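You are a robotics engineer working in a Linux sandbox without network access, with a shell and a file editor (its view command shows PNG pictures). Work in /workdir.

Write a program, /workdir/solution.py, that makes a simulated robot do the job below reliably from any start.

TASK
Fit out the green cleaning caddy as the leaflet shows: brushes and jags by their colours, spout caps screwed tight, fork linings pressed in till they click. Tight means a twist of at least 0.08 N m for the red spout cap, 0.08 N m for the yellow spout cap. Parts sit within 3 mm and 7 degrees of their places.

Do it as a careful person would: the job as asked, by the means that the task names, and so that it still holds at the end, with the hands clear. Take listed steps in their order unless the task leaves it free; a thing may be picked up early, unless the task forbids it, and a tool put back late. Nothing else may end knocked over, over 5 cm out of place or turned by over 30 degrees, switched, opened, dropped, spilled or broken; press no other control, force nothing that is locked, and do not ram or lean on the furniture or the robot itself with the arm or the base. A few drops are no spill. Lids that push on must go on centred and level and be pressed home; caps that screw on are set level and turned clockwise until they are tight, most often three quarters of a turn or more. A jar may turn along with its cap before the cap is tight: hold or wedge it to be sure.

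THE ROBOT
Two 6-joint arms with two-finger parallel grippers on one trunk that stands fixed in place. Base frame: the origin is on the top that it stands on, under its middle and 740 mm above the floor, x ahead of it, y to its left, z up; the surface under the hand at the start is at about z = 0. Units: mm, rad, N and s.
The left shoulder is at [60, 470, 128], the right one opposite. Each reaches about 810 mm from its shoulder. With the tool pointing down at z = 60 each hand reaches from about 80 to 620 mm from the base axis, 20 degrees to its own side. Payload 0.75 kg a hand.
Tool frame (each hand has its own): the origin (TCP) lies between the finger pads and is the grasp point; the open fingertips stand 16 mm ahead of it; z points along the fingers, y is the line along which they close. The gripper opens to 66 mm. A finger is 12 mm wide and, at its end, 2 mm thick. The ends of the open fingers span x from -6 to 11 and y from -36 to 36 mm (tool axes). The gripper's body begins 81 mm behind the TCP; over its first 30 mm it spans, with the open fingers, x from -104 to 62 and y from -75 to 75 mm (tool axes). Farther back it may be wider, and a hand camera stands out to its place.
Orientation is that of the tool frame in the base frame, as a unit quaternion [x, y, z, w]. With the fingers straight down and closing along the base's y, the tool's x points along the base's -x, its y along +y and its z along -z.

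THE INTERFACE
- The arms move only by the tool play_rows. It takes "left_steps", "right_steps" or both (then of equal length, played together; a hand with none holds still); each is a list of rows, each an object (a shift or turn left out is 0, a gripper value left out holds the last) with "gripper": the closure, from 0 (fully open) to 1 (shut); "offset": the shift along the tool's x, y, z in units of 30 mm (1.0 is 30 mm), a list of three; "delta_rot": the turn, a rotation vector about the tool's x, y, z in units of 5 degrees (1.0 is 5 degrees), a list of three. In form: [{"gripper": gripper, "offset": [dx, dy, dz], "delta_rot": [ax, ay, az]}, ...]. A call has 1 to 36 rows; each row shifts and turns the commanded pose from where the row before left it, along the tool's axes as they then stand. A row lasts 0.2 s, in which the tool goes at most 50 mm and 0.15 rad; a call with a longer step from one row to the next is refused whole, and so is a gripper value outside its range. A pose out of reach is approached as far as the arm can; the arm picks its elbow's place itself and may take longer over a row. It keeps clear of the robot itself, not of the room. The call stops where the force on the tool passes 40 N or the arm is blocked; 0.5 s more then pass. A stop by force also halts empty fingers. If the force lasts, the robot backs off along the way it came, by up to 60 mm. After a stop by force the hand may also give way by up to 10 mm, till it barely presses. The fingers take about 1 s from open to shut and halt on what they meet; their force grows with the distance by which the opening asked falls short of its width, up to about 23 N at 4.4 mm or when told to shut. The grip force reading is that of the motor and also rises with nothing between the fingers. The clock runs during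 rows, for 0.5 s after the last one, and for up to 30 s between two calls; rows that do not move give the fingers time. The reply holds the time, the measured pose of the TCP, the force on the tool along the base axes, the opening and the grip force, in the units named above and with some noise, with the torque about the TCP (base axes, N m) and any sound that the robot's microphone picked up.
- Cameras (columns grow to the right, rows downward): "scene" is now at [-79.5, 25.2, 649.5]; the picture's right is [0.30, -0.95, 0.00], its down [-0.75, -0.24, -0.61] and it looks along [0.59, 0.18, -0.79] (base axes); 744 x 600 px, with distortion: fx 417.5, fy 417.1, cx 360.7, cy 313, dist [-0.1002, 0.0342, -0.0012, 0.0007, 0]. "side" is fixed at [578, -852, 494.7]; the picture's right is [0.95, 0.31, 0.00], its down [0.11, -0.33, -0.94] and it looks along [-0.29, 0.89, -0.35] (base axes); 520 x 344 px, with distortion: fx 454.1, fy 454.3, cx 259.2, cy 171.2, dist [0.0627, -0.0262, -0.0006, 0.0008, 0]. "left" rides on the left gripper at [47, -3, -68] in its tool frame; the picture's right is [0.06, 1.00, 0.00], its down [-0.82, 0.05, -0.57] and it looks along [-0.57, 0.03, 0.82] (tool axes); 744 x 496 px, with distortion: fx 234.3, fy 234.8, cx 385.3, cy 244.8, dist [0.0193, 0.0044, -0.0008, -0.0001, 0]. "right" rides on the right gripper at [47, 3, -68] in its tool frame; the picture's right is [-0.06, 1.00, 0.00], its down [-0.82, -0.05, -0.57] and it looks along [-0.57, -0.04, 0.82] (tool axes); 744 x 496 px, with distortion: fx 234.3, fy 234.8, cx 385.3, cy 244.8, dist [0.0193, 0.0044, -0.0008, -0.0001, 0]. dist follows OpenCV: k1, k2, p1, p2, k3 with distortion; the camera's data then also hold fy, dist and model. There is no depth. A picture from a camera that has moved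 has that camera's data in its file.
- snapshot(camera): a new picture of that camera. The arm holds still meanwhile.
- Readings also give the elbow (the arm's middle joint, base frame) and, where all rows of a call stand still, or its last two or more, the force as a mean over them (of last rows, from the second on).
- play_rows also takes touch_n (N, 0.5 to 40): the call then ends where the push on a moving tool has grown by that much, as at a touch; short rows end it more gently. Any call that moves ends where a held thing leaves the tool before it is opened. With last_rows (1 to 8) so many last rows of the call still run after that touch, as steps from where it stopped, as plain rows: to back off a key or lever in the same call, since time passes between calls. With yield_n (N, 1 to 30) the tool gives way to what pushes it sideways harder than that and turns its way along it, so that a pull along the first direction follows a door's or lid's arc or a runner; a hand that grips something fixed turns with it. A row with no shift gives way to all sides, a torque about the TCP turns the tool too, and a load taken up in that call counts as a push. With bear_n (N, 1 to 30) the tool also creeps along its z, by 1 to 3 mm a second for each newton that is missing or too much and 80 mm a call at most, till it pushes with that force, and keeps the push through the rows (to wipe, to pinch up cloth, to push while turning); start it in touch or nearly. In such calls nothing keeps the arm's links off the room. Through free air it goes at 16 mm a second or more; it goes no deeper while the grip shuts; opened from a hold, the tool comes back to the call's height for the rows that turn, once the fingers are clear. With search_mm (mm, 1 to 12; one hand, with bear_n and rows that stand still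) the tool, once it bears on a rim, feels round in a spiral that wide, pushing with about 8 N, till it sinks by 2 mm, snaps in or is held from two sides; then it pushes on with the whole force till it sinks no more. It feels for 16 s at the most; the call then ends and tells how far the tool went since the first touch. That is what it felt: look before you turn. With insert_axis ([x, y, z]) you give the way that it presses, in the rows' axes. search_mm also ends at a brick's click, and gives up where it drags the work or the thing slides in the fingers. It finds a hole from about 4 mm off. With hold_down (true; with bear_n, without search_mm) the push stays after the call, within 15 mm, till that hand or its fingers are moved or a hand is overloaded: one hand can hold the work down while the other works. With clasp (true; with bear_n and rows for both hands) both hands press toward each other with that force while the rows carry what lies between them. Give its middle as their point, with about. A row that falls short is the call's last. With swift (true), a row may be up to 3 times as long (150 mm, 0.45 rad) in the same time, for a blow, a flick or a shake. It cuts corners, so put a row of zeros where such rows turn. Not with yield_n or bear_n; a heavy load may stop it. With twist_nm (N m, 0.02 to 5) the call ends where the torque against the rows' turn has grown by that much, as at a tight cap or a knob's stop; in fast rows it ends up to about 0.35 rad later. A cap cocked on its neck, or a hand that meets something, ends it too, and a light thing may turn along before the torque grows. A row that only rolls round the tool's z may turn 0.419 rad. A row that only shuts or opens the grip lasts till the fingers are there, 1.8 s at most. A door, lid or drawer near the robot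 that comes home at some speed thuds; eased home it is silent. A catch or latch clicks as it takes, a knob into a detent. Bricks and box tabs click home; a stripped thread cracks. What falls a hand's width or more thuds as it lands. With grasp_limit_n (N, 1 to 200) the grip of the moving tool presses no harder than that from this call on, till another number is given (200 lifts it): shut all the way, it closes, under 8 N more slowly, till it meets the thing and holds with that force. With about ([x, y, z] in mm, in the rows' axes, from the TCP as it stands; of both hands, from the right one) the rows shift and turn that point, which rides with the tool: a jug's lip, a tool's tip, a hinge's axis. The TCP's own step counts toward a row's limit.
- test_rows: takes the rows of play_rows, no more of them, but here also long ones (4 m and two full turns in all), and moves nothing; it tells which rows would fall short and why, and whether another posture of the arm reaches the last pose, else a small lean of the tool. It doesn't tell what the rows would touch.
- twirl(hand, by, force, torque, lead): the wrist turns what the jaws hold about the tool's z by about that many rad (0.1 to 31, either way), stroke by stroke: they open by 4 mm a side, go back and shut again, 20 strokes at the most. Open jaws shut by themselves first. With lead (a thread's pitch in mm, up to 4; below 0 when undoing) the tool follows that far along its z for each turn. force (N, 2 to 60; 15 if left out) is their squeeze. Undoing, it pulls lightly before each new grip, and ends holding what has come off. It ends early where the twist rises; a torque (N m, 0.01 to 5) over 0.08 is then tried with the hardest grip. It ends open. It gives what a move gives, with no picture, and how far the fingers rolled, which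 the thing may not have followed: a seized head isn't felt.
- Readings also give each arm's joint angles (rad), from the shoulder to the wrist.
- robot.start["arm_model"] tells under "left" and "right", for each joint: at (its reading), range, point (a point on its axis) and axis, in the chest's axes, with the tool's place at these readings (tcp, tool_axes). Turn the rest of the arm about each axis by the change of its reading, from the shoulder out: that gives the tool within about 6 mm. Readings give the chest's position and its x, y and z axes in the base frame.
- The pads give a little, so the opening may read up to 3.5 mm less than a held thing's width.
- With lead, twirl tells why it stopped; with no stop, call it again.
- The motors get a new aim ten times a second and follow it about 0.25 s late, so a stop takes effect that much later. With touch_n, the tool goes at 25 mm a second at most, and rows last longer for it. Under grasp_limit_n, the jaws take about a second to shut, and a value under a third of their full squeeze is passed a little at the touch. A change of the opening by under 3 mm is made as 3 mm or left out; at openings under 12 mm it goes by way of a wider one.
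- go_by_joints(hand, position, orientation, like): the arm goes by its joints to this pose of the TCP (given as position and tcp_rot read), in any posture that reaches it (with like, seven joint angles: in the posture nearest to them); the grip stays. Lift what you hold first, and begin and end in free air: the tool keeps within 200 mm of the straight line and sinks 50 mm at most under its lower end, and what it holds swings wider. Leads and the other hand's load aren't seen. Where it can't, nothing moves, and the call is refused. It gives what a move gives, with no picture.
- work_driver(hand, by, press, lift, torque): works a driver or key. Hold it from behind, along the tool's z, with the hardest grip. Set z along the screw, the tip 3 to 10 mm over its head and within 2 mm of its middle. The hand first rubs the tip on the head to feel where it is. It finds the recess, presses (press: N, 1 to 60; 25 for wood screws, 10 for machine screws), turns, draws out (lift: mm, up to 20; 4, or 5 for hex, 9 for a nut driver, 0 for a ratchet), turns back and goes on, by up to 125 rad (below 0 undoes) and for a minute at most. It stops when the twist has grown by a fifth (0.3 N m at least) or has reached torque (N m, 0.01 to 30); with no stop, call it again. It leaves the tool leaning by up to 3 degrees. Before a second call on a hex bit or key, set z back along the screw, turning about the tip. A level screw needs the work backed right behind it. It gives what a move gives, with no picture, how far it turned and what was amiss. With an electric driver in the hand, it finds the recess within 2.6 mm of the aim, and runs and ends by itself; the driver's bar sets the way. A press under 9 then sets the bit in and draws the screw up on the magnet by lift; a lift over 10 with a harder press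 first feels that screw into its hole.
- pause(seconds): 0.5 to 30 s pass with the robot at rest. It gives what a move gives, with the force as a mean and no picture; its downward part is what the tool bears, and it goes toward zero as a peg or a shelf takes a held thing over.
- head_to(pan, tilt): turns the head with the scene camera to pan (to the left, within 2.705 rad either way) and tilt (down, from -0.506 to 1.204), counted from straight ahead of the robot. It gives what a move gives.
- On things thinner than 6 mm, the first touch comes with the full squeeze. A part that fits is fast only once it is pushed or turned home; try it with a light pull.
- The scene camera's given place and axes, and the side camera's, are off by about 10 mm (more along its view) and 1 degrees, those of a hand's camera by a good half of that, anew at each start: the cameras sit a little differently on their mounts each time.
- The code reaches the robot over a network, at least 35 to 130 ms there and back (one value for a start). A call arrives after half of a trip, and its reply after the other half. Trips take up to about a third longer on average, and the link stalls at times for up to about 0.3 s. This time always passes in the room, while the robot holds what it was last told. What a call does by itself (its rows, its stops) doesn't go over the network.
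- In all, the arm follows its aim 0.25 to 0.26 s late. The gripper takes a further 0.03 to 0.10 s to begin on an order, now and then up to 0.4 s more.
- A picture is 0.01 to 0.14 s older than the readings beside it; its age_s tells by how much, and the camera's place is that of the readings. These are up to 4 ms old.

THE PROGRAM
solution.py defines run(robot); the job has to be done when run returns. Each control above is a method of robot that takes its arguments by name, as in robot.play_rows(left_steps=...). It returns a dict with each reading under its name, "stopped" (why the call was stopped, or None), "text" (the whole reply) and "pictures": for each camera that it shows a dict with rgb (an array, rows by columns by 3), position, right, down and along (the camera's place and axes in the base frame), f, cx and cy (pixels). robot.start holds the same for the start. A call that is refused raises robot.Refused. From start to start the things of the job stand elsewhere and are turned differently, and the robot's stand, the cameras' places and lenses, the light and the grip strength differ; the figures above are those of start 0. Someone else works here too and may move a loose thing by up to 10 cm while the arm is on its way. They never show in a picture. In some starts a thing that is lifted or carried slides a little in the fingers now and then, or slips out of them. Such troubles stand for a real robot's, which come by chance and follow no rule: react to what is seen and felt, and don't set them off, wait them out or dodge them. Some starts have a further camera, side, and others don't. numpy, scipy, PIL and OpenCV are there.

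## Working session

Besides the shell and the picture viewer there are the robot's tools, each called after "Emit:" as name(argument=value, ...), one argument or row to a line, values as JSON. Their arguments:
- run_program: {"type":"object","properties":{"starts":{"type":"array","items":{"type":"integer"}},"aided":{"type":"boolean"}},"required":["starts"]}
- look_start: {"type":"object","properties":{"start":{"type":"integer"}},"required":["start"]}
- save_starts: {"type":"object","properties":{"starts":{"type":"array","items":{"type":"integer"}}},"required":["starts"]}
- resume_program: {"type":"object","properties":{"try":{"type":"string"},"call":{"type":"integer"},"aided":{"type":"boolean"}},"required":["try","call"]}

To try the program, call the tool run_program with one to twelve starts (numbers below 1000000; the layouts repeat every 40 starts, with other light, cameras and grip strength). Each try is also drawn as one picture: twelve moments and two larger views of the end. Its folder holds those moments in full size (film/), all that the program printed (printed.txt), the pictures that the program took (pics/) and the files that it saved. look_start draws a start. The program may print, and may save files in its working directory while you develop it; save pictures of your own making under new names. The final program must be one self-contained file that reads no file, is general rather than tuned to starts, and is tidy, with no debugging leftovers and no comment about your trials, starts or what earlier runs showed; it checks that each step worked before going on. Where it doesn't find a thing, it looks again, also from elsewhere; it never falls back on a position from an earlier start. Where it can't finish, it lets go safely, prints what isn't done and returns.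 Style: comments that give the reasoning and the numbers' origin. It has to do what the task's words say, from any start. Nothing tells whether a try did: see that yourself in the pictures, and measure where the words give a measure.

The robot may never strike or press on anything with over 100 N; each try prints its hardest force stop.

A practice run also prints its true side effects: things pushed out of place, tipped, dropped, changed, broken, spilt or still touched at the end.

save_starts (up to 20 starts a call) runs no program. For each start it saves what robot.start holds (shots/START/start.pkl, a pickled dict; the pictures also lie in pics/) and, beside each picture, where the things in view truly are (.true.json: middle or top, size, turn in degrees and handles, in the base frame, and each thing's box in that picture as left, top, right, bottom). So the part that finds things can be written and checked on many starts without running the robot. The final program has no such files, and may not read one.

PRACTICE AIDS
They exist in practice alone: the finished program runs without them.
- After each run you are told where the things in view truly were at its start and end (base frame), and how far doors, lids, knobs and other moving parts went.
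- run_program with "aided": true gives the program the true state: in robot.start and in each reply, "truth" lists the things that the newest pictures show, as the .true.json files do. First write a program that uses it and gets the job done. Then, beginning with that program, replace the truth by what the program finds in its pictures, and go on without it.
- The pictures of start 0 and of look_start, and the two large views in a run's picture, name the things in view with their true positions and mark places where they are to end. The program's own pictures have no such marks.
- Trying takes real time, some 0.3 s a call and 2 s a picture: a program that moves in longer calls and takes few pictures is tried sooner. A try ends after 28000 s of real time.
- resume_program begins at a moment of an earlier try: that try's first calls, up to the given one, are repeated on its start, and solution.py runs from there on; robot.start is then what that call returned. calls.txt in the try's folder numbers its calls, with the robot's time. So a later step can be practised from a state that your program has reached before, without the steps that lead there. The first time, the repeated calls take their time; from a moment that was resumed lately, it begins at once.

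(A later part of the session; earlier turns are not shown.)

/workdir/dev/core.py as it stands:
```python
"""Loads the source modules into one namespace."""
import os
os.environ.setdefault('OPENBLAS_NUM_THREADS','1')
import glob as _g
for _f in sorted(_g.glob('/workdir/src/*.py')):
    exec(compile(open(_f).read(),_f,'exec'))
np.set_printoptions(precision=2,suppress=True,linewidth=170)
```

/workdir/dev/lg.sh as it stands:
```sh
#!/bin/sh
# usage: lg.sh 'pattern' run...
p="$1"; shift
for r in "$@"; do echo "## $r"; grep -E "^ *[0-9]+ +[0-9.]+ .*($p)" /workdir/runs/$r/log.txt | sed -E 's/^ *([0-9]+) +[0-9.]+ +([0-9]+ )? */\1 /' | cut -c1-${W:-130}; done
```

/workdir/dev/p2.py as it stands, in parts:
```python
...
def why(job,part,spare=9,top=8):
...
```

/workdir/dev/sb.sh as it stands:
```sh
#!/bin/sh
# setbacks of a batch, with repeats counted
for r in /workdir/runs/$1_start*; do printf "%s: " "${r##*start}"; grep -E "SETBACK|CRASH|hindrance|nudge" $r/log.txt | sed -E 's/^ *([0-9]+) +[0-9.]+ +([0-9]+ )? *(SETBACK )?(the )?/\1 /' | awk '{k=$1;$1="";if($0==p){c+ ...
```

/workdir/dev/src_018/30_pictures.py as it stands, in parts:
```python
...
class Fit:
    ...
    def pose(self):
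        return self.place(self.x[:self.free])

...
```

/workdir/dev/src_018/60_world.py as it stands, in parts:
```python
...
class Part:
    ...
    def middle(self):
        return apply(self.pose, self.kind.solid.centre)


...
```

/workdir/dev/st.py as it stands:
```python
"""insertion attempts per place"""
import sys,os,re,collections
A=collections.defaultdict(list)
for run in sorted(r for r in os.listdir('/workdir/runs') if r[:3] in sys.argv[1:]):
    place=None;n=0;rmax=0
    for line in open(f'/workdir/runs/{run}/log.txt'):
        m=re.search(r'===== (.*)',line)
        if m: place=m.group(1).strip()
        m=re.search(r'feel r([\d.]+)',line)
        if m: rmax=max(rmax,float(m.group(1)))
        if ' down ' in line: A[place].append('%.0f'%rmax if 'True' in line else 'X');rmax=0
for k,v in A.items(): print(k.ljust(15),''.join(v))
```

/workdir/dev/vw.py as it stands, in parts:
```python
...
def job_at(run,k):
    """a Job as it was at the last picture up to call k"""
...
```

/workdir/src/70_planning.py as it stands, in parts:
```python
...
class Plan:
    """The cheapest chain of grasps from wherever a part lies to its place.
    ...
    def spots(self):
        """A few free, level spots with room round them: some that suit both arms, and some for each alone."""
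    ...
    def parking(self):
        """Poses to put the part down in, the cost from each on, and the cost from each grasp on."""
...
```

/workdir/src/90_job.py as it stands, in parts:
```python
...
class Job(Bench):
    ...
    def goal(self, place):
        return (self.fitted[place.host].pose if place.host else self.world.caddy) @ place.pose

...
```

Emit:
run_program(
  starts=[93,118,80,81,82,83,84,85,86,87],
  aided=true,
)

```text
start 93: the program ran to its end; ended at 1635 s after 1222 calls; force stops 0; side effects: none; picture: runs/019_start93/film.png
truly, at the start (base frame, mm): caddy fork middle [445.0, 375.0, 85.0], turned -90.0 degrees; caddy fork middle [445.0, 445.0, 85.0], turned -90.0 degrees; three colour tip block middle [334.0, 430.0, 32.0], turned -110.0 degrees; red bore brush middle [455.0, 112.0, 56.0], turned -90.0 degrees; yellow bore brush middle [455.0, 280.0, 56.0], turned -90.0 degrees; blue bore brush middle [455.0, 56.0, 56.0], turned -90.0 degrees; red patch jag middle [455.0, 0.0, 47.0], turned -90.0 degrees; yellow patch jag middle [455.0, 168.0, 47.0], turned -90.0 degrees; blue patch jag middle [455.0, 224.0, 47.0], turned -90.0 degrees; square solvent bottle middle [583.0, -215.0, 22.0], turned 151.0 degrees; square oil bottle middle [201.0, -127.0, 52.0], turned 146.0 degrees; patch tin middle [168.0, 175.0, 15.0], turned -145.0 degrees; wooden rod handle middle [410.0, -255.0, 71.0], turned -90.0 degrees; brass rod guide middle [466.0, -262.0, 27.0], turned -99.0 degrees; orange fork lining middle [489.0, 542.0, 25.0], turned -29.0 degrees; orange fork lining middle [429.0, 515.0, 25.0], turned -18.0 degrees
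truly, at the end (base frame, mm): caddy fork middle [310.0, 302.0, 90.0], turned -90.0 degrees; caddy fork middle [311.0, -23.0, 90.0], turned 90.0 degrees; three colour tip block middle [278.0, 214.0, 42.0], turned -90.0 degrees; red bore brush middle [293.0, 249.0, 86.0], turned 149.0 degrees; yellow bore brush middle [293.0, 215.0, 86.0], turned 72.0 degrees; blue bore brush middle [293.0, 179.0, 86.0], turned 105.0 degrees; red patch jag middle [263.0, 250.0, 77.0], turned -72.0 degrees; yellow patch jag middle [263.0, 214.0, 77.0], turned 15.0 degrees; blue patch jag middle [263.0, 179.0, 77.0], turned -1.0 degrees; square solvent bottle middle [349.0, 99.0, 61.0], turned -90.0 degrees; square oil bottle middle [280.0, 38.0, 58.0], turned -179.0 degrees; patch tin middle [274.0, 111.0, 43.0], turned -128.0 degrees; wooden rod handle middle [352.0, 244.0, 75.0], turned -148.0 degrees; brass rod guide middle [352.0, 185.0, 57.0], turned 52.0 degrees; orange fork lining middle [311.0, -23.0, 142.0], turned 90.0 degrees; orange fork lining middle [310.0, 302.0, 142.0], turned -90.0 degrees
The caddy is fitted out.

start 118: the program ran to its end; ended at 1616 s after 1205 calls; force stops 0; side effects: none; picture: runs/019_start118/film.png
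truly, at the start (base frame, mm): caddy fork middle [445.0, 525.0, 85.0], turned -90.0 degrees; caddy fork middle [445.0, 595.0, 85.0], turned -90.0 degrees; three colour tip block middle [234.0, 640.0, 32.0], turned -5.0 degrees; red bore brush middle [455.0, 262.0, 56.0], turned -90.0 degrees; yellow bore brush middle [455.0, 430.0, 56.0], turned -90.0 degrees; blue bore brush middle [455.0, 206.0, 56.0], turned -90.0 degrees; red patch jag middle [455.0, 150.0, 47.0], turned -90.0 degrees; yellow patch jag middle [455.0, 318.0, 47.0], turned -90.0 degrees; blue patch jag middle [455.0, 374.0, 47.0], turned -90.0 degrees; square solvent bottle middle [586.0, 77.0, 25.0], turned -90.0 degrees; square oil bottle middle [470.0, -61.0, 52.0], turned -112.0 degrees; patch tin middle [232.0, -42.0, 27.0], turned -63.0 degrees; wooden rod handle middle [410.0, -105.0, 71.0], turned -90.0 degrees; brass rod guide middle [166.0, 91.0, 9.0], turned 82.0 degrees; orange fork lining middle [359.0, 656.0, 25.0], turned -17.0 degrees; red spout cap middle [417.0, 73.0, 26.0], turned 175.0 degrees
truly, at the end (base frame, mm): caddy fork middle [311.0, 452.0, 90.0], turned -90.0 degrees; caddy fork middle [311.0, 128.0, 90.0], turned -90.0 degrees; three colour tip block middle [277.0, 365.0, 42.0], turned -90.0 degrees; red bore brush middle [292.0, 400.0, 86.0], turned 88.0 degrees; yellow bore brush middle [292.0, 365.0, 86.0], turned 46.0 degrees; blue bore brush middle [292.0, 330.0, 86.0], turned 72.0 degrees; red patch jag middle [263.0, 400.0, 77.0], turned -60.0 degrees; yellow patch jag middle [262.0, 365.0, 77.0], turned -85.0 degrees; blue patch jag middle [262.0, 331.0, 77.0], turned 42.0 degrees; square solvent bottle middle [349.0, 249.0, 61.0], turned -90.0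 degrees; square oil bottle middle [280.0, 188.0, 58.0], turned 1.0 degrees; patch tin middle [273.0, 263.0, 43.0], turned -119.0 degrees; wooden rod handle middle [353.0, 394.0, 75.0], turned 97.0 degrees; brass rod guide middle [352.0, 335.0, 57.0], turned -53.0 degrees; orange fork lining middle [311.0, 128.0, 142.0], turned -90.0 degrees; orange fork lining middle [311.0, 452.0, 142.0], turned 90.0 degrees
The caddy is fitted out.

start 80: the program ran to its end; ended at 1567 s after 1168 calls; force stops 0; side effects: none; picture: runs/019_start80/film.png
truly, at the start (base frame, mm): caddy fork middle [445.0, 425.0, 85.0], turned -90.0 degrees; caddy fork middle [445.0, 495.0, 85.0], turned -90.0 degrees; three colour tip block middle [227.0, 493.0, 32.0], turned -166.0 degrees; red bore brush middle [455.0, 162.0, 56.0], turned -90.0 degrees; yellow bore brush middle [455.0, 330.0, 56.0], turned -90.0 degrees; blue bore brush middle [455.0, 106.0, 56.0], turned -90.0 degrees; red patch jag middle [455.0, 50.0, 47.0], turned -90.0 degrees; yellow patch jag middle [455.0, 218.0, 47.0], turned -90.0 degrees; blue patch jag middle [455.0, 274.0, 47.0], turned -90.0 degrees; square solvent bottle middle [231.0, -71.0, 55.0], turned -107.0 degrees; square oil bottle middle [475.0, -184.0, 52.0], turned -140.0 degrees; patch tin middle [171.0, 110.0, 21.0], turned 17.0 degrees; wooden rod handle middle [410.0, -205.0, 71.0], turned -90.0 degrees; brass rod guide middle [533.0, -136.0, 15.0], turned -124.0 degrees; orange fork lining middle [455.0, 580.0, 34.0], turned -90.0 degrees; orange fork lining middle [370.0, 580.0, 34.0], turned -90.0 degrees
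truly, at the end (base frame, mm): caddy fork middle [311.0, 351.0, 90.0], turned -90.0 degrees; caddy fork middle [310.0, 27.0, 90.0], turned 90.0 degrees; three colour tip block middle [278.0, 264.0, 42.0], turned -90.0 degrees; red bore brush middle [293.0, 299.0, 86.0], turned -76.0 degrees; yellow bore brush middle [293.0, 264.0, 86.0], turned 68.0 degrees; blue bore brush middle [292.0, 229.0, 86.0], turned 102.0 degrees; red patch jag middle [263.0, 298.0, 77.0], turned -15.0 degrees; yellow patch jag middle [263.0, 264.0, 77.0], turned -5.0 degrees; blue patch jag middle [263.0, 229.0, 77.0], turned -147.0 degrees; square solvent bottle middle [348.0, 150.0, 61.0], turned 2.0 degrees; square oil bottle middle [280.0, 87.0, 58.0], turned 178.0 degrees; patch tin middle [275.0, 160.0, 43.0], turned -126.0 degrees; wooden rod handle middle [353.0, 295.0, 75.0], turned -82.0 degrees; brass rod guide middle [353.0, 234.0, 57.0], turned -157.0 degrees; orange fork lining middle [310.0, 27.0, 142.0], turned -91.0 degrees; orange fork lining middle [311.0, 351.0, 142.0], turned -90.0 degrees
The caddy is fitted out.

start 81: the program ran to its end; ended at 1511 s after 1132 calls; force stops 0; side effects: none; picture: runs/019_start81/film.png
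truly, at the start (base frame, mm): caddy fork middle [445.0, 425.0, 85.0], turned -90.0 degrees; caddy fork middle [445.0, 495.0, 85.0], turned -90.0 degrees; three colour tip block middle [271.0, 579.0, 32.0], turned 8.0 degrees; red bore brush middle [455.0, 162.0, 56.0], turned -90.0 degrees; yellow bore brush middle [455.0, 330.0, 56.0], turned -90.0 degrees; blue bore brush middle [455.0, 106.0, 56.0], turned -90.0 degrees; red patch jag middle [455.0, 50.0, 47.0], turned -90.0 degrees; yellow patch jag middle [455.0, 218.0, 47.0], turned -90.0 degrees; blue patch jag middle [455.0, 274.0, 47.0], turned -90.0 degrees; square solvent bottle middle [446.0, -69.0, 55.0], turned 19.0 degrees; square oil bottle middle [600.0, -129.0, 17.0], turned -8.0 degrees; patch tin middle [209.0, -72.0, 27.0], turned -18.0 degrees; wooden rod handle middle [410.0, -205.0, 71.0], turned -90.0 degrees; brass rod guide middle [326.0, -163.0, 27.0], turned -84.0 degrees; orange fork lining middle [488.0, 573.0, 25.0], turned 41.0 degrees; orange fork lining middle [383.0, 561.0, 25.0], turned 103.0 degrees
truly, at the end (base frame, mm): caddy fork middle [310.0, 351.0, 90.0], turned -90.0 degrees; caddy fork middle [310.0, 27.0, 90.0], turned -90.0 degrees; three colour tip block middle [277.0, 264.0, 42.0], turned -90.0 degrees; red bore brush middle [292.0, 299.0, 86.0], turned 142.0 degrees; yellow bore brush middle [292.0, 264.0, 86.0], turned 56.0 degrees; blue bore brush middle [292.0, 230.0, 86.0], turned 109.0 degrees; red patch jag middle [262.0, 299.0, 77.0], turned -155.0 degrees; yellow patch jag middle [262.0, 264.0, 77.0], turned -3.0 degrees; blue patch jag middle [262.0, 230.0, 77.0], turned 1.0 degrees; square solvent bottle middle [348.0, 150.0, 61.0], turned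 -178.0 degrees; square oil bottle middle [280.0, 88.0, 58.0], turned 90.0 degrees; patch tin middle [275.0, 161.0, 43.0], turned 78.0 degrees; wooden rod handle middle [351.0, 295.0, 75.0], turned -77.0 degrees; brass rod guide middle [352.0, 235.0, 57.0], turned 171.0 degrees; orange fork lining middle [310.0, 27.0, 142.0], turned -90.0 degrees; orange fork lining middle [310.0, 351.0, 142.0], turned 90.0 degrees
The caddy is fitted out.

start 82: the program ran to its end; ended at 1397 s after 1044 calls; force stops 0; side effects: none; picture: runs/019_start82/film.png
truly, at the start (base frame, mm): caddy fork middle [445.0, 425.0, 85.0], turned -90.0 degrees; caddy fork middle [445.0, 495.0, 85.0], turned -90.0 degrees; three colour tip block middle [250.0, 522.0, 32.0], turned -25.0 degrees; red bore brush middle [455.0, 162.0, 56.0], turned -90.0 degrees; yellow bore brush middle [455.0, 330.0, 56.0], turned -90.0 degrees; blue bore brush middle [455.0, 106.0, 56.0], turned -90.0 degrees; red patch jag middle [455.0, 50.0, 47.0], turned -90.0 degrees; yellow patch jag middle [455.0, 218.0, 47.0], turned -90.0 degrees; blue patch jag middle [455.0, 274.0, 47.0], turned -90.0 degrees; square solvent bottle middle [480.0, -13.0, 55.0], turned 94.0 degrees; square oil bottle middle [196.0, -91.0, 52.0], turned 173.0 degrees; patch tin middle [476.0, -163.0, 27.0], turned 45.0 degrees; wooden rod handle middle [410.0, -205.0, 71.0], turned -90.0 degrees; brass rod guide middle [206.0, 27.0, 27.0], turned -168.0 degrees; orange fork lining middle [514.0, 559.0, 22.0], turned 0.0 degrees; orange fork lining middle [351.0, 520.0, 25.0], turned 138.0 degrees
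truly, at the end (base frame, mm): caddy fork middle [310.0, 352.0, 90.0], turned -90.0 degrees; caddy fork middle [310.0, 28.0, 90.0], turned 90.0 degrees; three colour tip block middle [277.0, 264.0, 42.0], turned -90.0 degrees; red bore brush middle [292.0, 299.0, 86.0], turned 120.0 degrees; yellow bore brush middle [292.0, 265.0, 86.0], turned 13.0 degrees; blue bore brush middle [292.0, 229.0, 86.0], turned 104.0 degrees; red patch jag middle [262.0, 299.0, 77.0], turned -81.0 degrees; yellow patch jag middle [263.0, 264.0, 77.0], turned -134.0 degrees; blue patch jag middle [262.0, 229.0, 77.0], turned -133.0 degrees; square solvent bottle middle [348.0, 150.0, 61.0], turned -91.0 degrees; square oil bottle middle [280.0, 88.0, 58.0], turned -178.0 degrees; patch tin middle [273.0, 162.0, 43.0], turned -177.0 degrees; wooden rod handle middle [351.0, 295.0, 75.0], turned -67.0 degrees; brass rod guide middle [351.0, 234.0, 57.0], turned -157.0 degrees; orange fork lining middle [310.0, 28.0, 142.0], turned 90.0 degrees; orange fork lining middle [310.0, 352.0, 142.0], turned 90.0 degrees
The caddy is fitted out.

start 83: the program ran to its end; ended at 2101 s after 1611 calls; force stops 0; side effects: none; picture: runs/019_start83/film.png
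truly, at the start (base frame, mm): caddy fork middle [445.0, 475.0, 85.0], turned -90.0 degrees; caddy fork middle [445.0, 545.0, 85.0], turned -90.0 degrees; three colour tip block middle [222.0, 614.0, 32.0], turned 111.0 degrees; red bore brush middle [455.0, 212.0, 56.0], turned -90.0 degrees; yellow bore brush middle [455.0, 380.0, 56.0], turned -90.0 degrees; blue bore brush middle [455.0, 156.0, 56.0], turned -90.0 degrees; red patch jag middle [455.0, 100.0, 47.0], turned -90.0 degrees; yellow patch jag middle [455.0, 268.0, 47.0], turned -90.0 degrees; blue patch jag middle [455.0, 324.0, 47.0], turned -90.0 degrees; square solvent bottle middle [101.0, 160.0, 22.0], turned -106.0 degrees; square oil bottle middle [566.0, -51.0, 17.0], turned 64.0 degrees; patch tin middle [211.0, -109.0, 27.0], turned 84.0 degrees; wooden rod handle middle [410.0, -155.0, 71.0], turned -90.0 degrees; brass rod guide middle [500.0, -60.0, 27.0], turned 0.0 degrees; orange fork lining middle [404.0, 642.0, 25.0], turned 112.0 degrees; orange fork lining middle [334.0, 571.0, 25.0], turned -7.0 degrees
truly, at the end (base frame, mm): caddy fork middle [310.0, 402.0, 90.0], turned -90.0 degrees; caddy fork middle [310.0, 78.0, 90.0], turned -90.0 degrees; three colour tip block middle [278.0, 314.0, 42.0], turned -90.0 degrees; red bore brush middle [292.0, 350.0, 86.0], turned -24.0 degrees; yellow bore brush middle [292.0, 315.0, 86.0], turned 42.0 degrees; blue bore brush middle [293.0, 279.0, 86.0], turned -13.0 degrees; red patch jag middle [262.0, 350.0, 77.0], turned -46.0 degrees; yellow patch jag middle [263.0, 314.0, 77.0], turned 4.0 degrees; blue patch jag middle [263.0, 279.0, 77.0], turned -15.0 degrees; square solvent bottle middle [348.0, 200.0, 61.0], turned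 -91.0 degrees; square oil bottle middle [280.0, 138.0, 58.0], turned -89.0 degrees; patch tin middle [273.0, 212.0, 43.0], turned -161.0 degrees; wooden rod handle middle [351.0, 344.0, 75.0], turned 74.0 degrees; brass rod guide middle [352.0, 285.0, 57.0], turned 106.0 degrees; orange fork lining middle [310.0, 78.0, 142.0], turned 90.0 degrees; orange fork lining middle [310.0, 402.0, 142.0], turned 90.0 degrees
Giving up on the solvent bottle: the solvent bottle can't be gripped where it lies.
The caddy is fitted out.

start 84: the program ran to its end; ended at 1696 s after 1184 calls; force stops 0; side effects: none; picture: runs/019_start84/film.png
truly, at the start (base frame, mm): caddy fork middle [445.0, 425.0, 85.0], turned -90.0 degrees; caddy fork middle [445.0, 495.0, 85.0], turned -90.0 degrees; three colour tip block middle [327.0, 444.0, 32.0], turned -113.0 degrees; red bore brush middle [455.0, 162.0, 56.0], turned -90.0 degrees; yellow bore brush middle [455.0, 330.0, 56.0], turned -90.0 degrees; blue bore brush middle [455.0, 106.0, 56.0], turned -90.0 degrees; red patch jag middle [455.0, 50.0, 47.0], turned -90.0 degrees; yellow patch jag middle [455.0, 218.0, 47.0], turned -90.0 degrees; blue patch jag middle [455.0, 274.0, 47.0], turned -90.0 degrees; square solvent bottle middle [468.0, -175.0, 55.0], turned -76.0 degrees; square oil bottle middle [527.0, -52.0, 40.0], turned -173.0 degrees; patch tin middle [208.0, -161.0, 27.0], turned 114.0 degrees; wooden rod handle middle [410.0, -205.0, 71.0], turned -90.0 degrees; brass rod guide middle [393.0, -55.0, 27.0], turned 171.0 degrees; orange fork lining middle [475.0, 573.0, 25.0], turned 100.0 degrees; orange fork lining middle [364.0, 559.0, 25.0], turned 86.0 degrees
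truly, at the end (base frame, mm): caddy fork middle [311.0, 352.0, 90.0], turned -90.0 degrees; caddy fork middle [309.0, 28.0, 90.0], turned 90.0 degrees; three colour tip block middle [278.0, 266.0, 42.0], turned -90.0 degrees; red bore brush middle [293.0, 301.0, 86.0], turned -25.0 degrees; yellow bore brush middle [293.0, 266.0, 86.0], turned 65.0 degrees; blue bore brush middle [293.0, 231.0, 86.0], turned 101.0 degrees; red patch jag middle [263.0, 300.0, 77.0], turned 74.0 degrees; yellow patch jag middle [263.0, 265.0, 77.0], turned 164.0 degrees; blue patch jag middle [263.0, 230.0, 77.0], turned -162.0 degrees; square solvent bottle middle [348.0, 150.0, 61.0], turned -90.0 degrees; square oil bottle middle [280.0, 88.0, 58.0], turned 1.0 degrees; patch tin middle [274.0, 162.0, 43.0], turned -93.0 degrees; wooden rod handle middle [352.0, 295.0, 75.0], turned -76.0 degrees; brass rod guide middle [352.0, 234.0, 57.0], turned -139.0 degrees; orange fork lining middle [309.0, 28.0, 142.0], turned -90.0 degrees; orange fork lining middle [311.0, 352.0, 142.0], turned -90.0 degrees
The caddy is fitted out.

start 85: the program ran to its end; ended at 1660 s after 1165 calls; force stops 0; side effects: none; picture: runs/019_start85/film.png
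truly, at the start (base frame, mm): caddy fork middle [445.0, 425.0, 85.0], turned -90.0 degrees; caddy fork middle [445.0, 495.0, 85.0], turned -90.0 degrees; three colour tip block middle [168.0, 181.0, 28.0], turned -114.0 degrees; red bore brush middle [455.0, 162.0, 56.0], turned -90.0 degrees; yellow bore brush middle [455.0, 330.0, 56.0], turned -90.0 degrees; blue bore brush middle [455.0, 106.0, 56.0], turned -90.0 degrees; red patch jag middle [455.0, 50.0, 47.0], turned -90.0 degrees; yellow patch jag middle [455.0, 218.0, 47.0], turned -90.0 degrees; blue patch jag middle [455.0, 274.0, 47.0], turned -90.0 degrees; square solvent bottle middle [442.0, -20.0, 55.0], turned -54.0 degrees; square oil bottle middle [261.0, -75.0, 52.0], turned 44.0 degrees; patch tin middle [167.0, 2.0, 15.0], turned -84.0 degrees; wooden rod handle middle [410.0, -205.0, 71.0], turned -90.0 degrees; brass rod guide middle [369.0, -185.0, 27.0], turned -149.0 degrees; orange fork lining middle [475.0, 592.0, 25.0], turned -48.0 degrees; orange fork lining middle [328.0, 599.0, 25.0], turned 111.0 degrees
truly, at the end (base frame, mm): caddy fork middle [310.0, 351.0, 90.0], turned -90.0 degrees; caddy fork middle [310.0, 28.0, 90.0], turned -90.0 degrees; three colour tip block middle [279.0, 265.0, 42.0], turned -90.0 degrees; red bore brush middle [294.0, 300.0, 86.0], turned -34.0 degrees; yellow bore brush middle [294.0, 265.0, 86.0], turned 66.0 degrees; blue bore brush middle [294.0, 230.0, 86.0], turned 119.0 degrees; red patch jag middle [264.0, 300.0, 77.0], turned -143.0 degrees; yellow patch jag middle [264.0, 265.0, 77.0], turned -50.0 degrees; blue patch jag middle [264.0, 230.0, 77.0], turned -63.0 degrees; square solvent bottle middle [349.0, 150.0, 61.0], turned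 91.0 degrees; square oil bottle middle [281.0, 88.0, 58.0], turned 89.0 degrees; patch tin middle [274.0, 162.0, 43.0], turned 65.0 degrees; wooden rod handle middle [353.0, 295.0, 75.0], turned -180.0 degrees; brass rod guide middle [353.0, 235.0, 57.0], turned -12.0 degrees; orange fork lining middle [310.0, 28.0, 142.0], turned 90.0 degrees; orange fork lining middle [310.0, 351.0, 142.0], turned -90.0 degrees
The caddy is fitted out.

start 86: the program ran to its end; ended at 1352 s after 995 calls; force stops 0; side effects: none; picture: runs/019_start86/film.png
truly, at the start (base frame, mm): caddy fork middle [445.0, 425.0, 85.0], turned -90.0 degrees; caddy fork middle [445.0, 495.0, 85.0], turned -90.0 degrees; three colour tip block middle [310.0, 449.0, 32.0], turned -114.0 degrees; red bore brush middle [455.0, 162.0, 56.0], turned -90.0 degrees; yellow bore brush middle [455.0, 330.0, 56.0], turned -90.0 degrees; blue bore brush middle [455.0, 106.0, 56.0], turned -90.0 degrees; red patch jag middle [455.0, 50.0, 47.0], turned -90.0 degrees; yellow patch jag middle [455.0, 218.0, 47.0], turned -90.0 degrees; blue patch jag middle [455.0, 274.0, 47.0], turned -90.0 degrees; square solvent bottle middle [552.0, -127.0, 43.0], turned 163.0 degrees; square oil bottle middle [319.0, -212.0, 52.0], turned -107.0 degrees; patch tin middle [197.0, -83.0, 27.0], turned -153.0 degrees; wooden rod handle middle [410.0, -205.0, 71.0], turned -90.0 degrees; brass rod guide middle [413.0, 70.0, 27.0], turned 150.0 degrees; orange fork lining middle [455.0, 580.0, 34.0], turned -90.0 degrees; orange fork lining middle [392.0, 542.0, 25.0], turned -115.0 degrees
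truly, at the end (base frame, mm): caddy fork middle [310.0, 351.0, 90.0], turned -90.0 degrees; caddy fork middle [310.0, 28.0, 90.0], turned -90.0 degrees; three colour tip block middle [278.0, 264.0, 42.0], turned -90.0 degrees; red bore brush middle [293.0, 299.0, 86.0], turned -61.0 degrees; yellow bore brush middle [292.0, 265.0, 86.0], turned 50.0 degrees; blue bore brush middle [292.0, 229.0, 86.0], turned 96.0 degrees; red patch jag middle [263.0, 299.0, 77.0], turned -59.0 degrees; yellow patch jag middle [263.0, 264.0, 77.0], turned 17.0 degrees; blue patch jag middle [263.0, 229.0, 77.0], turned -163.0 degrees; square solvent bottle middle [348.0, 150.0, 61.0], turned 179.0 degrees; square oil bottle middle [280.0, 88.0, 58.0], turned -179.0 degrees; patch tin middle [273.0, 161.0, 43.0], turned -28.0 degrees; wooden rod handle middle [352.0, 296.0, 75.0], turned -71.0 degrees; brass rod guide middle [352.0, 234.0, 57.0], turned 159.0 degrees; orange fork lining middle [310.0, 28.0, 142.0], turned 90.0 degrees; orange fork lining middle [310.0, 351.0, 142.0], turned -90.0 degrees
The caddy is fitted out.

start 87: the program ran to its end; ended at 1459 s after 1019 calls; force stops 0; side effects: none; picture: runs/019_start87/film.png
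truly, at the start (base frame, mm): caddy fork middle [445.0, 425.0, 85.0], turned -90.0 degrees; caddy fork middle [445.0, 495.0, 85.0], turned -90.0 degrees; three colour tip block middle [231.0, 508.0, 32.0], turned 123.0 degrees; red bore brush middle [455.0, 162.0, 56.0], turned -90.0 degrees; yellow bore brush middle [455.0, 330.0, 56.0], turned -90.0 degrees; blue bore brush middle [455.0, 106.0, 56.0], turned -90.0 degrees; red patch jag middle [455.0, 50.0, 47.0], turned -90.0 degrees; yellow patch jag middle [455.0, 218.0, 47.0], turned -90.0 degrees; blue patch jag middle [455.0, 274.0, 47.0], turned -90.0 degrees; square solvent bottle middle [390.0, -45.0, 55.0], turned 0.0 degrees; square oil bottle middle [584.0, -133.0, 17.0], turned -106.0 degrees; patch tin middle [172.0, -130.0, 21.0], turned 33.0 degrees; wooden rod handle middle [410.0, -205.0, 71.0], turned -90.0 degrees; brass rod guide middle [255.0, -182.0, 27.0], turned -105.0 degrees; orange fork lining middle [456.0, 609.0, 25.0], turned 76.0 degrees; orange fork lining middle [369.0, 537.0, 25.0], turned 72.0 degrees
truly, at the end (base frame, mm): caddy fork middle [309.0, 352.0, 90.0], turned -90.0 degrees; caddy fork middle [311.0, 28.0, 90.0], turned 90.0 degrees; three colour tip block middle [278.0, 264.0, 42.0], turned -90.0 degrees; red bore brush middle [292.0, 299.0, 86.0], turned 149.0 degrees; yellow bore brush middle [293.0, 264.0, 86.0], turned -18.0 degrees; blue bore brush middle [293.0, 229.0, 86.0], turned 71.0 degrees; red patch jag middle [262.0, 299.0, 77.0], turned 166.0 degrees; yellow patch jag middle [263.0, 264.0, 77.0], turned 0.0 degrees; blue patch jag middle [263.0, 230.0, 77.0], turned -158.0 degrees; square solvent bottle middle [348.0, 150.0, 61.0], turned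 179.0 degrees; square oil bottle middle [280.0, 88.0, 58.0], turned 90.0 degrees; patch tin middle [275.0, 161.0, 43.0], turned -34.0 degrees; wooden rod handle middle [351.0, 295.0, 75.0], turned -76.0 degrees; brass rod guide middle [352.0, 235.0, 57.0], turned -22.0 degrees; orange fork lining middle [311.0, 28.0, 142.0], turned 90.0 degrees; orange fork lining middle [309.0, 352.0, 142.0], turned 90.0 degrees
The caddy is fitted out.
```

```bash
cd /workdir/dev; ./sb.sh 019; python3 st.py 019; W=150 ./lg.sh 'SETBACK|pick|=====|hindr|carry|confirm|detect' 019_start83 | sed -n '/===== solvent/,/===== oil/p' | head -50
```

```text
118: 130 there is no clear way; 131 arm can't go that way x4; 138 there is no clear way; 139 arm can't go that way x2; 216 fingers did not get round the patch tin; 671 red cap does not go in; 773 yellow cap has moved; 1092 fork lining is no longer where it was
80: 212 brass guide does not go in; 1047 right lining does not sit in its place
81: 653 red cap does not go in
82: 
83: 362 solvent bottle can't be gripped where it lies x10; 547 yellow cap does not go in x3; 1411 red cap does not go in x2
84: 449 fingers did not get round the oil bottle
85: 192 fingers did not get round the red jag; 427 fingers did not get round the oil bottle x2; 511 red cap is no longer where it was; 555 fingers did not get round the red cap; 1048 right lining does not sit in its place
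86: 
87: 
93: 666 red cap does not go in
tip block       1111111111
brass guide     1XXXX241133231
patch tin       1111111111
red jag         0011010110
yellow jag      0011000101
blue jag        1211111210
red brush       1011101111
yellow brush    111111110X2
blue brush      112110010XX2
solvent bottle  1111211111
oil bottle      1211111111
red cap         XXXX55XXXX55XXXXXXXX551X55XXXXX5
yellow cap      X555X5XXXXXXXXXXXXXXX5XX55551
rod handle      1111111111
left fork       1X111X111533
right fork      2111112211
left lining     1111111111
right lining    111111X12111X3
362 ===== solvent bottle
362 SETBACK the solvent bottle can't be gripped where it lies
362 SETBACK the solvent bottle can't be gripped where it lies
362 SETBACK the solvent bottle can't be gripped where it lies
362 SETBACK the solvent bottle can't be gripped where it lies
362 SETBACK the solvent bottle can't be gripped where it lies
362 SETBACK the solvent bottle can't be gripped where it lies
362 SETBACK the solvent bottle can't be gripped where it lies
362 SETBACK the solvent bottle can't be gripped where it lies
362 SETBACK the solvent bottle can't be gripped where it lies
362 SETBACK the solvent bottle can't be gripped where it lies
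362 ===== oil bottle
1220 ===== solvent bottle
1220 pick solvent bottle left 7.8 (103.3,161.3,33.8 t28.9 a164 y164.7) (0, 0, 36.15) 66.0 skew0
1225 confirm solvent bottle 0.72 (101.2,159.6,22.9 t87.9 a162 y162.9) err 0.2,-0.4,0.9 t90
1225 pick solvent bottle left 6.8 (103.3,160.0,32.7 t27.9 a164 y164.2) (0, 0, 36.15) 66.0 skew0
1231 confirm solvent bottle 0.71 (99.7,159.7,21.9 t89.4 a163 y163.3) err -1.3,-0.3,-0.1 t90
1236 carry False (371.5,568.9,34.0 t90.0 a165 y165.0) (339.7,577.4,44.5 t27.5 a165 y165.0)
1250 confirm solvent bottle 0.71 (336.2,576.1,34.5 t87.8 a165 y165.7) err 0.2,0.1,0.5 t90
1250 pick solvent bottle left 3.7 (310.2,584.5,38.6 t47.2 a-13 y165.7) (0, 0, 54.224999999999994) 66.0 skew0
1254 confirm solvent bottle 0.89 (337.0,576.5,32.2 t87.4 a165 y165.4) err 1.0,0.5,-1.8 t90
1254 pick solvent bottle left 2.8 (310.4,585.0,37.3 t47.3 a-13 y165.7) (0, 0, 54.224999999999994) 66.0 skew0
1260 confirm solvent bottle 0.83 (336.3,576.2,33.2 t88.0 a165 y165.7) err 0.3,0.2,-0.8 t90
1264 carry True (342.6,203.4,18.0 t0.0 a0 y-179.9) (346.9,203.4,81.2 t45.2 a-179 y-179.9)
1290 ===== red cap
1290 pick red cap right 6.3 (349.3,14.0,33.9 t15.8 a105 y-73.7) (0, 0, 10) 48.7 skew0
1296 confirm red cap 0.98 (346.6,24.1,24.8 t87.7 a105 y105.5)
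1296 pick red cap right 5.6 (345.6,12.2,32.1 t17.6 a105 y-74.6) (0, 0, 10) 48.7 skew0
1302 confirm red cap 0.92 (347.0,25.0,25.6 t88.3 a105 y105.8)
1306 carry False (349.3,-45.2,25.5 t90.0 a165 y-15.0) (345.3,-44.1,33.6 t15.3 a164 y-15.0)
1318 confirm red cap 0.98 (336.6,-43.8,24.9 t89.6 a165 y-14.6)
1318 pick red cap left 2.5 (333.8,-41.0,32.1 t30.4 a-15 y165.5) (0, 0, 10) 48.7 skew0
1324 confirm red cap 0.91 (336.4,-43.8,24.8 t89.8 a165 y-14.5)
1324 pick red cap left 1.5 (333.6,-40.9,32.1 t30.4 a-15 y165.5) (0, 0, 10) 48.7 skew0
1330 confirm red cap 0.95 (336.2,-43.9,25.1 t88.2 a165 y-14.3)
1335 carry True (342.6,203.4,96.8 t0.0 a0 y-119.9) (345.5,208.6,114.6 t58.6 a-119 y-119.9)
1411 SETBACK the red cap does not go in
1423 confirm red cap 0.97 (330.1,-47.7,25.0 t89.7 a165 y165.0)
1423 pick red cap left 2.4 (327.4,-45.0,32.1 t29.7 a-14 y165.1) (0, 0, 10) 48.7 skew0
1426 confirm red cap 0.92 (330.0,-47.6,24.7 t89.5 a165 y165.0)
1426 pick red cap left 1.5 (327.3,-44.8,31.9 t28.9 a-14 y165.1) (0, 0, 10) 48.7 skew0
1432 confirm red cap 0.94 (329.9,-47.7,25.7 t89.8 a165 y165.3)
1437 carry True (341.3,201.7,96.2 t2.2 a-102 y-104.6) (343.1,208.5,113.8 t58.6 a-104 y-104.6)
1510 SETBACK the red cap does not go in
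1522 confirm red cap 0.99 (332.6,-45.4,25.0 t86.3 a164 y164.5)
1522 pick red cap left 2.5 (330.3,-42.8,32.0 t26.3 a-15 y164.6) (0, 0, 10) 48.7 skew0
1525 confirm red cap 0.98 (332.8,-45.5,25.3 t88.2 a164 y164.7)
1525 pick red cap left 1.5 (330.4,-42.9,32.1 t26.6 a-15 y164.7) (0, 0, 10) 48.7 skew0
1531 confirm red cap 0.94 (332.9,-45.4,26.4 t88.9 a164 y164.8)
1536 carry True (342.6,201.2,96.8 t2.5 a-89 y-104.9) (344.5,207.4,114.4 t58.0 a-105 y-104.9)
```

```bash
cd /workdir/dev; cat > q2.py <<'E'
from p2 import *
job=job_at('019_start83',362);W=job.world
for part in [p for p in job.world.parts if 'solvent' in p.kind.name]:
    print(part.middle.round(),part.pose.round(2));why(job,part,top=5)
    pl=job.PL['solvent bottle'];plan=Plan(W,job.arms,part,pl,job.goal(pl));print(plan.spots());print(plan.parking[2]['left'].round())
print([(p.kind.name,p.middle.round()) for p in W.parts if not p.place and p.pose is not None])
E
python3 q2.py | sed 's/np.float64//g;s/array//g'; W=130 ./lg.sh 'solvent' 019_start83 | head -8
```

```text
[ 95. 164.  23.] [[  0.02  -0.26  -0.96 136.  ]
 [ -0.01  -0.96   0.26 152.32]
 [ -1.     0.    -0.02  24.28]
 [  0.     0.     0.     1.  ]]
left 90 posture ok 35 sunk 0.0
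   [0. 1. 0.] z36 lean 13 pc0.0 [((13.0), 'room0'), ((13.0), 'room1')]
   [0. 1. 0.] z36 lean 43 pc0.0 [((13.0), 'room0'), ((13.0), 'room1')]
   [0. 1. 0.] z36 lean 28 pc0.0 [((13.0), 'room0'), ((13.0), 'room1')]
   [0. 1. 0.] z54 lean 43 pc0.0 [((13.0), 'room0'), ((13.0), 'room1')]
   [0. 1. 0.] z54 lean 28 pc0.0 [((13.0), 'room0'), ((13.0), 'room1')]
right 90 posture ok 0 sunk 0.0
[(([110., -60.]), (-0.0)), (([110.,  60.]), (-0.0)), (([110., 140.]), (-0.0)), (([110., 200.]), (-0.0)), (([110., 260.]), (-0.0)), (([ 110., -120.]), (-0.0)), (([ 110., -180.]), (-0.0)), (([ 110., -240.]), (-0.0))]
[ 1.  2.  3.  4.  7.  7. inf inf inf inf inf inf inf inf inf inf inf inf inf  7.  5.  2.  2.  1.  0.  1.  2.  3.  7.  7. inf inf inf inf inf inf inf inf inf inf inf inf
  8.  7.  5.  1.  1.  1. inf  6.  6.  8.  8.  8. inf inf inf inf inf inf inf inf inf inf inf inf inf  8.  8.  6.  6.  6.  2.  2.  3.  4.  6.  7.  9. inf inf inf inf inf
 inf inf inf inf inf inf  8.  7.  5.  3.  2.  2. 10. 10. 10. 11. inf inf inf inf inf inf inf inf inf inf inf inf inf 10. 10. 10. 10.  3.  3.  3.]
[('blue brush', ([288., 283.,  86.])), ('solvent bottle', ([ 95., 164.,  23.])), ('oil bottle', ([562., -47.,  18.])), ('red cap', ([345.,  29.,  25.])), ('yellow cap', ([328., -84.,  25.])), ('rod handle', ([ 405., -152.,   71.])), ('fork', ([439., 478.,  85.])), ('fork', ([439., 548.,  85.])), ('fork lining', ([328., 574.,  24.])), ('fork lining', ([398., 645.,  25.]))]
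## 019_start83
74 try solvent bottle [127.64 165.13] w5.9 n3 0.78 (99.9,160.7,23.5 t88.9 a164 y164.6) err -1.1,0.7,1.5 t90
74 detect solvent bottle 0.78 (99.9,160.7,23.5 t88.9 a164 y164.6) err -1.1,0.7,1.5 t90
362 ===== solvent bottle
362 SETBACK the solvent bottle can't be gripped where it lies
362 SETBACK the solvent bottle can't be gripped where it lies
362 SETBACK the solvent bottle can't be gripped where it lies
362 SETBACK the solvent bottle can't be gripped where it lies
```

```bash
cd /workdir/dev; for s in 93 118 80 81 82 83 84 85 86 87; do W=110 ./lg.sh '===== .* cap|down|carry True|inspect|twirl|===== rod' 019_start$s | awk '/##/{print} /===== .* cap/{p=1} /===== rod/{p=0} p' | grep -v "twirl\|inspect\|=====" | sed -E 's/carry True \([^)]*\) \([^ ]* (t[0-9.]+ a-?[0-9]+).*/\1/; s/down (True|False)/\1/; s/\] \[.*/]/' | tr '\n' ' '; echo; done | cut -c1-1100
```

```text
## 019_start93 592 t60.0 a-149 613 False [-1.4 0.1 7.7 | -0.7 -1.0 -0.0] 631 False [-5.1 0.1 7.8 | -0.4 -0.6 -0.0] 649 False [-2.6 0.2 7.8 | -1.0 -0.4 -0.0] 665 False [-2.9 -0.9 7.8 | -0.9 -0.4 -0.0] 692 t56.6 a-150 711 False [-2.0 0.1 8.3 | -0.8 -0.4 -0.0] 731 True [-0.5 2.1 -0.5 | -0.4 -0.5 -0.0] 813 t44.7 a-119 826 True [-0.4 -0.8 -2.7 | -0.6 -0.3 -0.0] 
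## 019_start118 596 t58.7 a-165 615 False [-5.4 -0.7 7.5 | -0.3 -0.4 -0.0] 633 False [-4.0 0.9 8.1 | -0.4 -0.6 -0.0] 651 False [-6.1 -1.0 7.7 | 0.1 -0.2 0.0] 670 False [-3.3 0.9 8.0 | -0.6 -0.5 -0.0] 704 t43.1 a178 728 True [2.3 -0.2 0.2 | -0.6 -0.0 -0.0] 787 t62.1 a-75 807 False [-3.4 1.1 7.4 | -0.7 -0.6 -0.0] 831 True [0.7 -1.7 -0.1 | -0.8 -0.5 0.0] 
## 019_start80 614 t56.9 a59 636 True [1.8 0.0 -0.2 | -0.1 0.0 -0.0] 688 t45.9 a-45 711 True [0.3 1.3 -1.9 | -0.7 -0.7 -0.0] 
## 019_start81 581 t62.2 a-149 599 False [-2.9 3.6 7.1 | -0.4 -0.2 -0.0] 618 False [-3.0 0.8 7.3 | -0.7 -0.8 -0.0] 635 False [-2.9 0.6 7.3 | -0.7 -0.5 -0.0] 652 False [-3.5 -0.5 7.7 | -0.7 -0.6 -0.0] 679 t55.0 a-163 699 True [0.2 1.9 0.0 | -0.9 -0.9 -0.1] 751 t39.9 a-179 771 True [-0.8 0.5 -1.2 | -0.5 -0.5 -0.0] 
## 019_start82 554 t60.0 a-150 576 True [1.9 0.3 -0.9 | 0.1 0.6 0.0] 653 t58.6 a-75 672 False [-0.3 -1.7 7.8 | -1.1 -0.3 0.0] 695 True [1.1 -1.2 0.8 | -0.4 -0.2 0.0] 
## 019_start83 472 t60.6 a-134 492 False [-1.7 1.7 6.3 | -0.8 -0.6 -0.0] 512 False [-1.5 1.1 6.9 | -0.8 -0.5 -0.0] 529 False [-1.8 0.3 7.0 | -1.0 -0.5 -0.0] 546 False [-1.6 1.3 6.8 | -0.7 -0.4 -0.0] 573 t56.1 a-150 591 False [-3.9 1.8 7.1 | -0.8 -0.2 -0.0] 610 False [-2.1 0.2 7.3 | -0.6 -0.3 -0.0] 627 False [-3.5 0.3 7.1 | -0.7 -0.3 -0.0] 645 False [-3.6 0.6 6.9 | -1.1 -0.6 -0.0] 673 t57.0 a-164 691 False [-2.5 1.5 7.3 | -0.4 -0.7 -0.0] 710 False [-4.2 0.0 7.4 | -0.8 -0.5 -0.0] 727 False [-2.4 -0.7 7.3 | -0.5 -0.2 -0.0] 745 False [-2.7 -1.2 7.8 | -0.8 -0.6 -0.0] 773 t13.8 a-165 791 False [-1.5 0.6 8.5 | -0.5 -0.7 -0.0] 807 False [-2.5 -0.5 7.9 | -0.8 -0.8 -0.0] 824 False [-3.6 0.4 8.0 | -0.6 -0.5 -0.0] 844 True [1.6 1.9 0.6 | -0.6 -0.6 -0.0] 1335 t58.6 a-119 1354 False [-3.3 0.6 6.8 | -0.7 -0.5 -0.0] 1373 False [-1.9 1.5 7.8 |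 -0.7 -0.5 -0.0] 1392 False [-2.5 0.7 7.2 | -1.0 -0.6 -0.0] 1410 False [-2.2 0.7 6.7 | -0.6 -0.7 -0.0] 1437 t58.6 a-104 1455 False [-1.8 0.6 6.5 | -0.4 -0.7 -0.0] 1473 False [-2.1 1.6 7.4 | -0.5 -0.7 -0.0] 1491 False [-2.3 0.7 6.8 | -0.5 -0.5 -0.0] 1508 False [-
## 019_start84 615 t54.1 a-164 637 True [-0.4 0.7 0.8 | -1.6 -1.0 -0.0] 715 t60.7 a-74 734 False [-1.8 1.5 7.7 | -0.6 -0.6 0.0] 753 False [-2.2 0.8 6.9 | -0.8 -0.7 0.0] 777 True [-0.2 4.6 -0.6 | -0.7 -1.0 -0.0] 
## 019_start85 569 t59.8 a-134 583 True [-0.2 -0.2 -2.7 | 0.0 0.1 0.0] 657 t45.2 a-119 679 True [0.7 -3.8 -0.8 | -0.0 0.9 0.0] 
## 019_start86 544 t60.2 a-105 563 False [-3.3 1.9 7.4 | -0.6 -0.6 0.0] 583 True [-0.4 1.7 -0.8 | -0.8 -1.1 0.0] 643 t45.2 a-120 666 True [-0.8 1.2 0.0 | -1.1 -0.8 -0.0] 
## 019_start87 529 t44.4 a-119 551 True [-0.9 1.3 0.4 | -0.7 -0.6 -0.0] 630 t59.2 a-74 652 True [-1.5 0.6 -0.6 | -1.0 -0.8 -0.0] 
```

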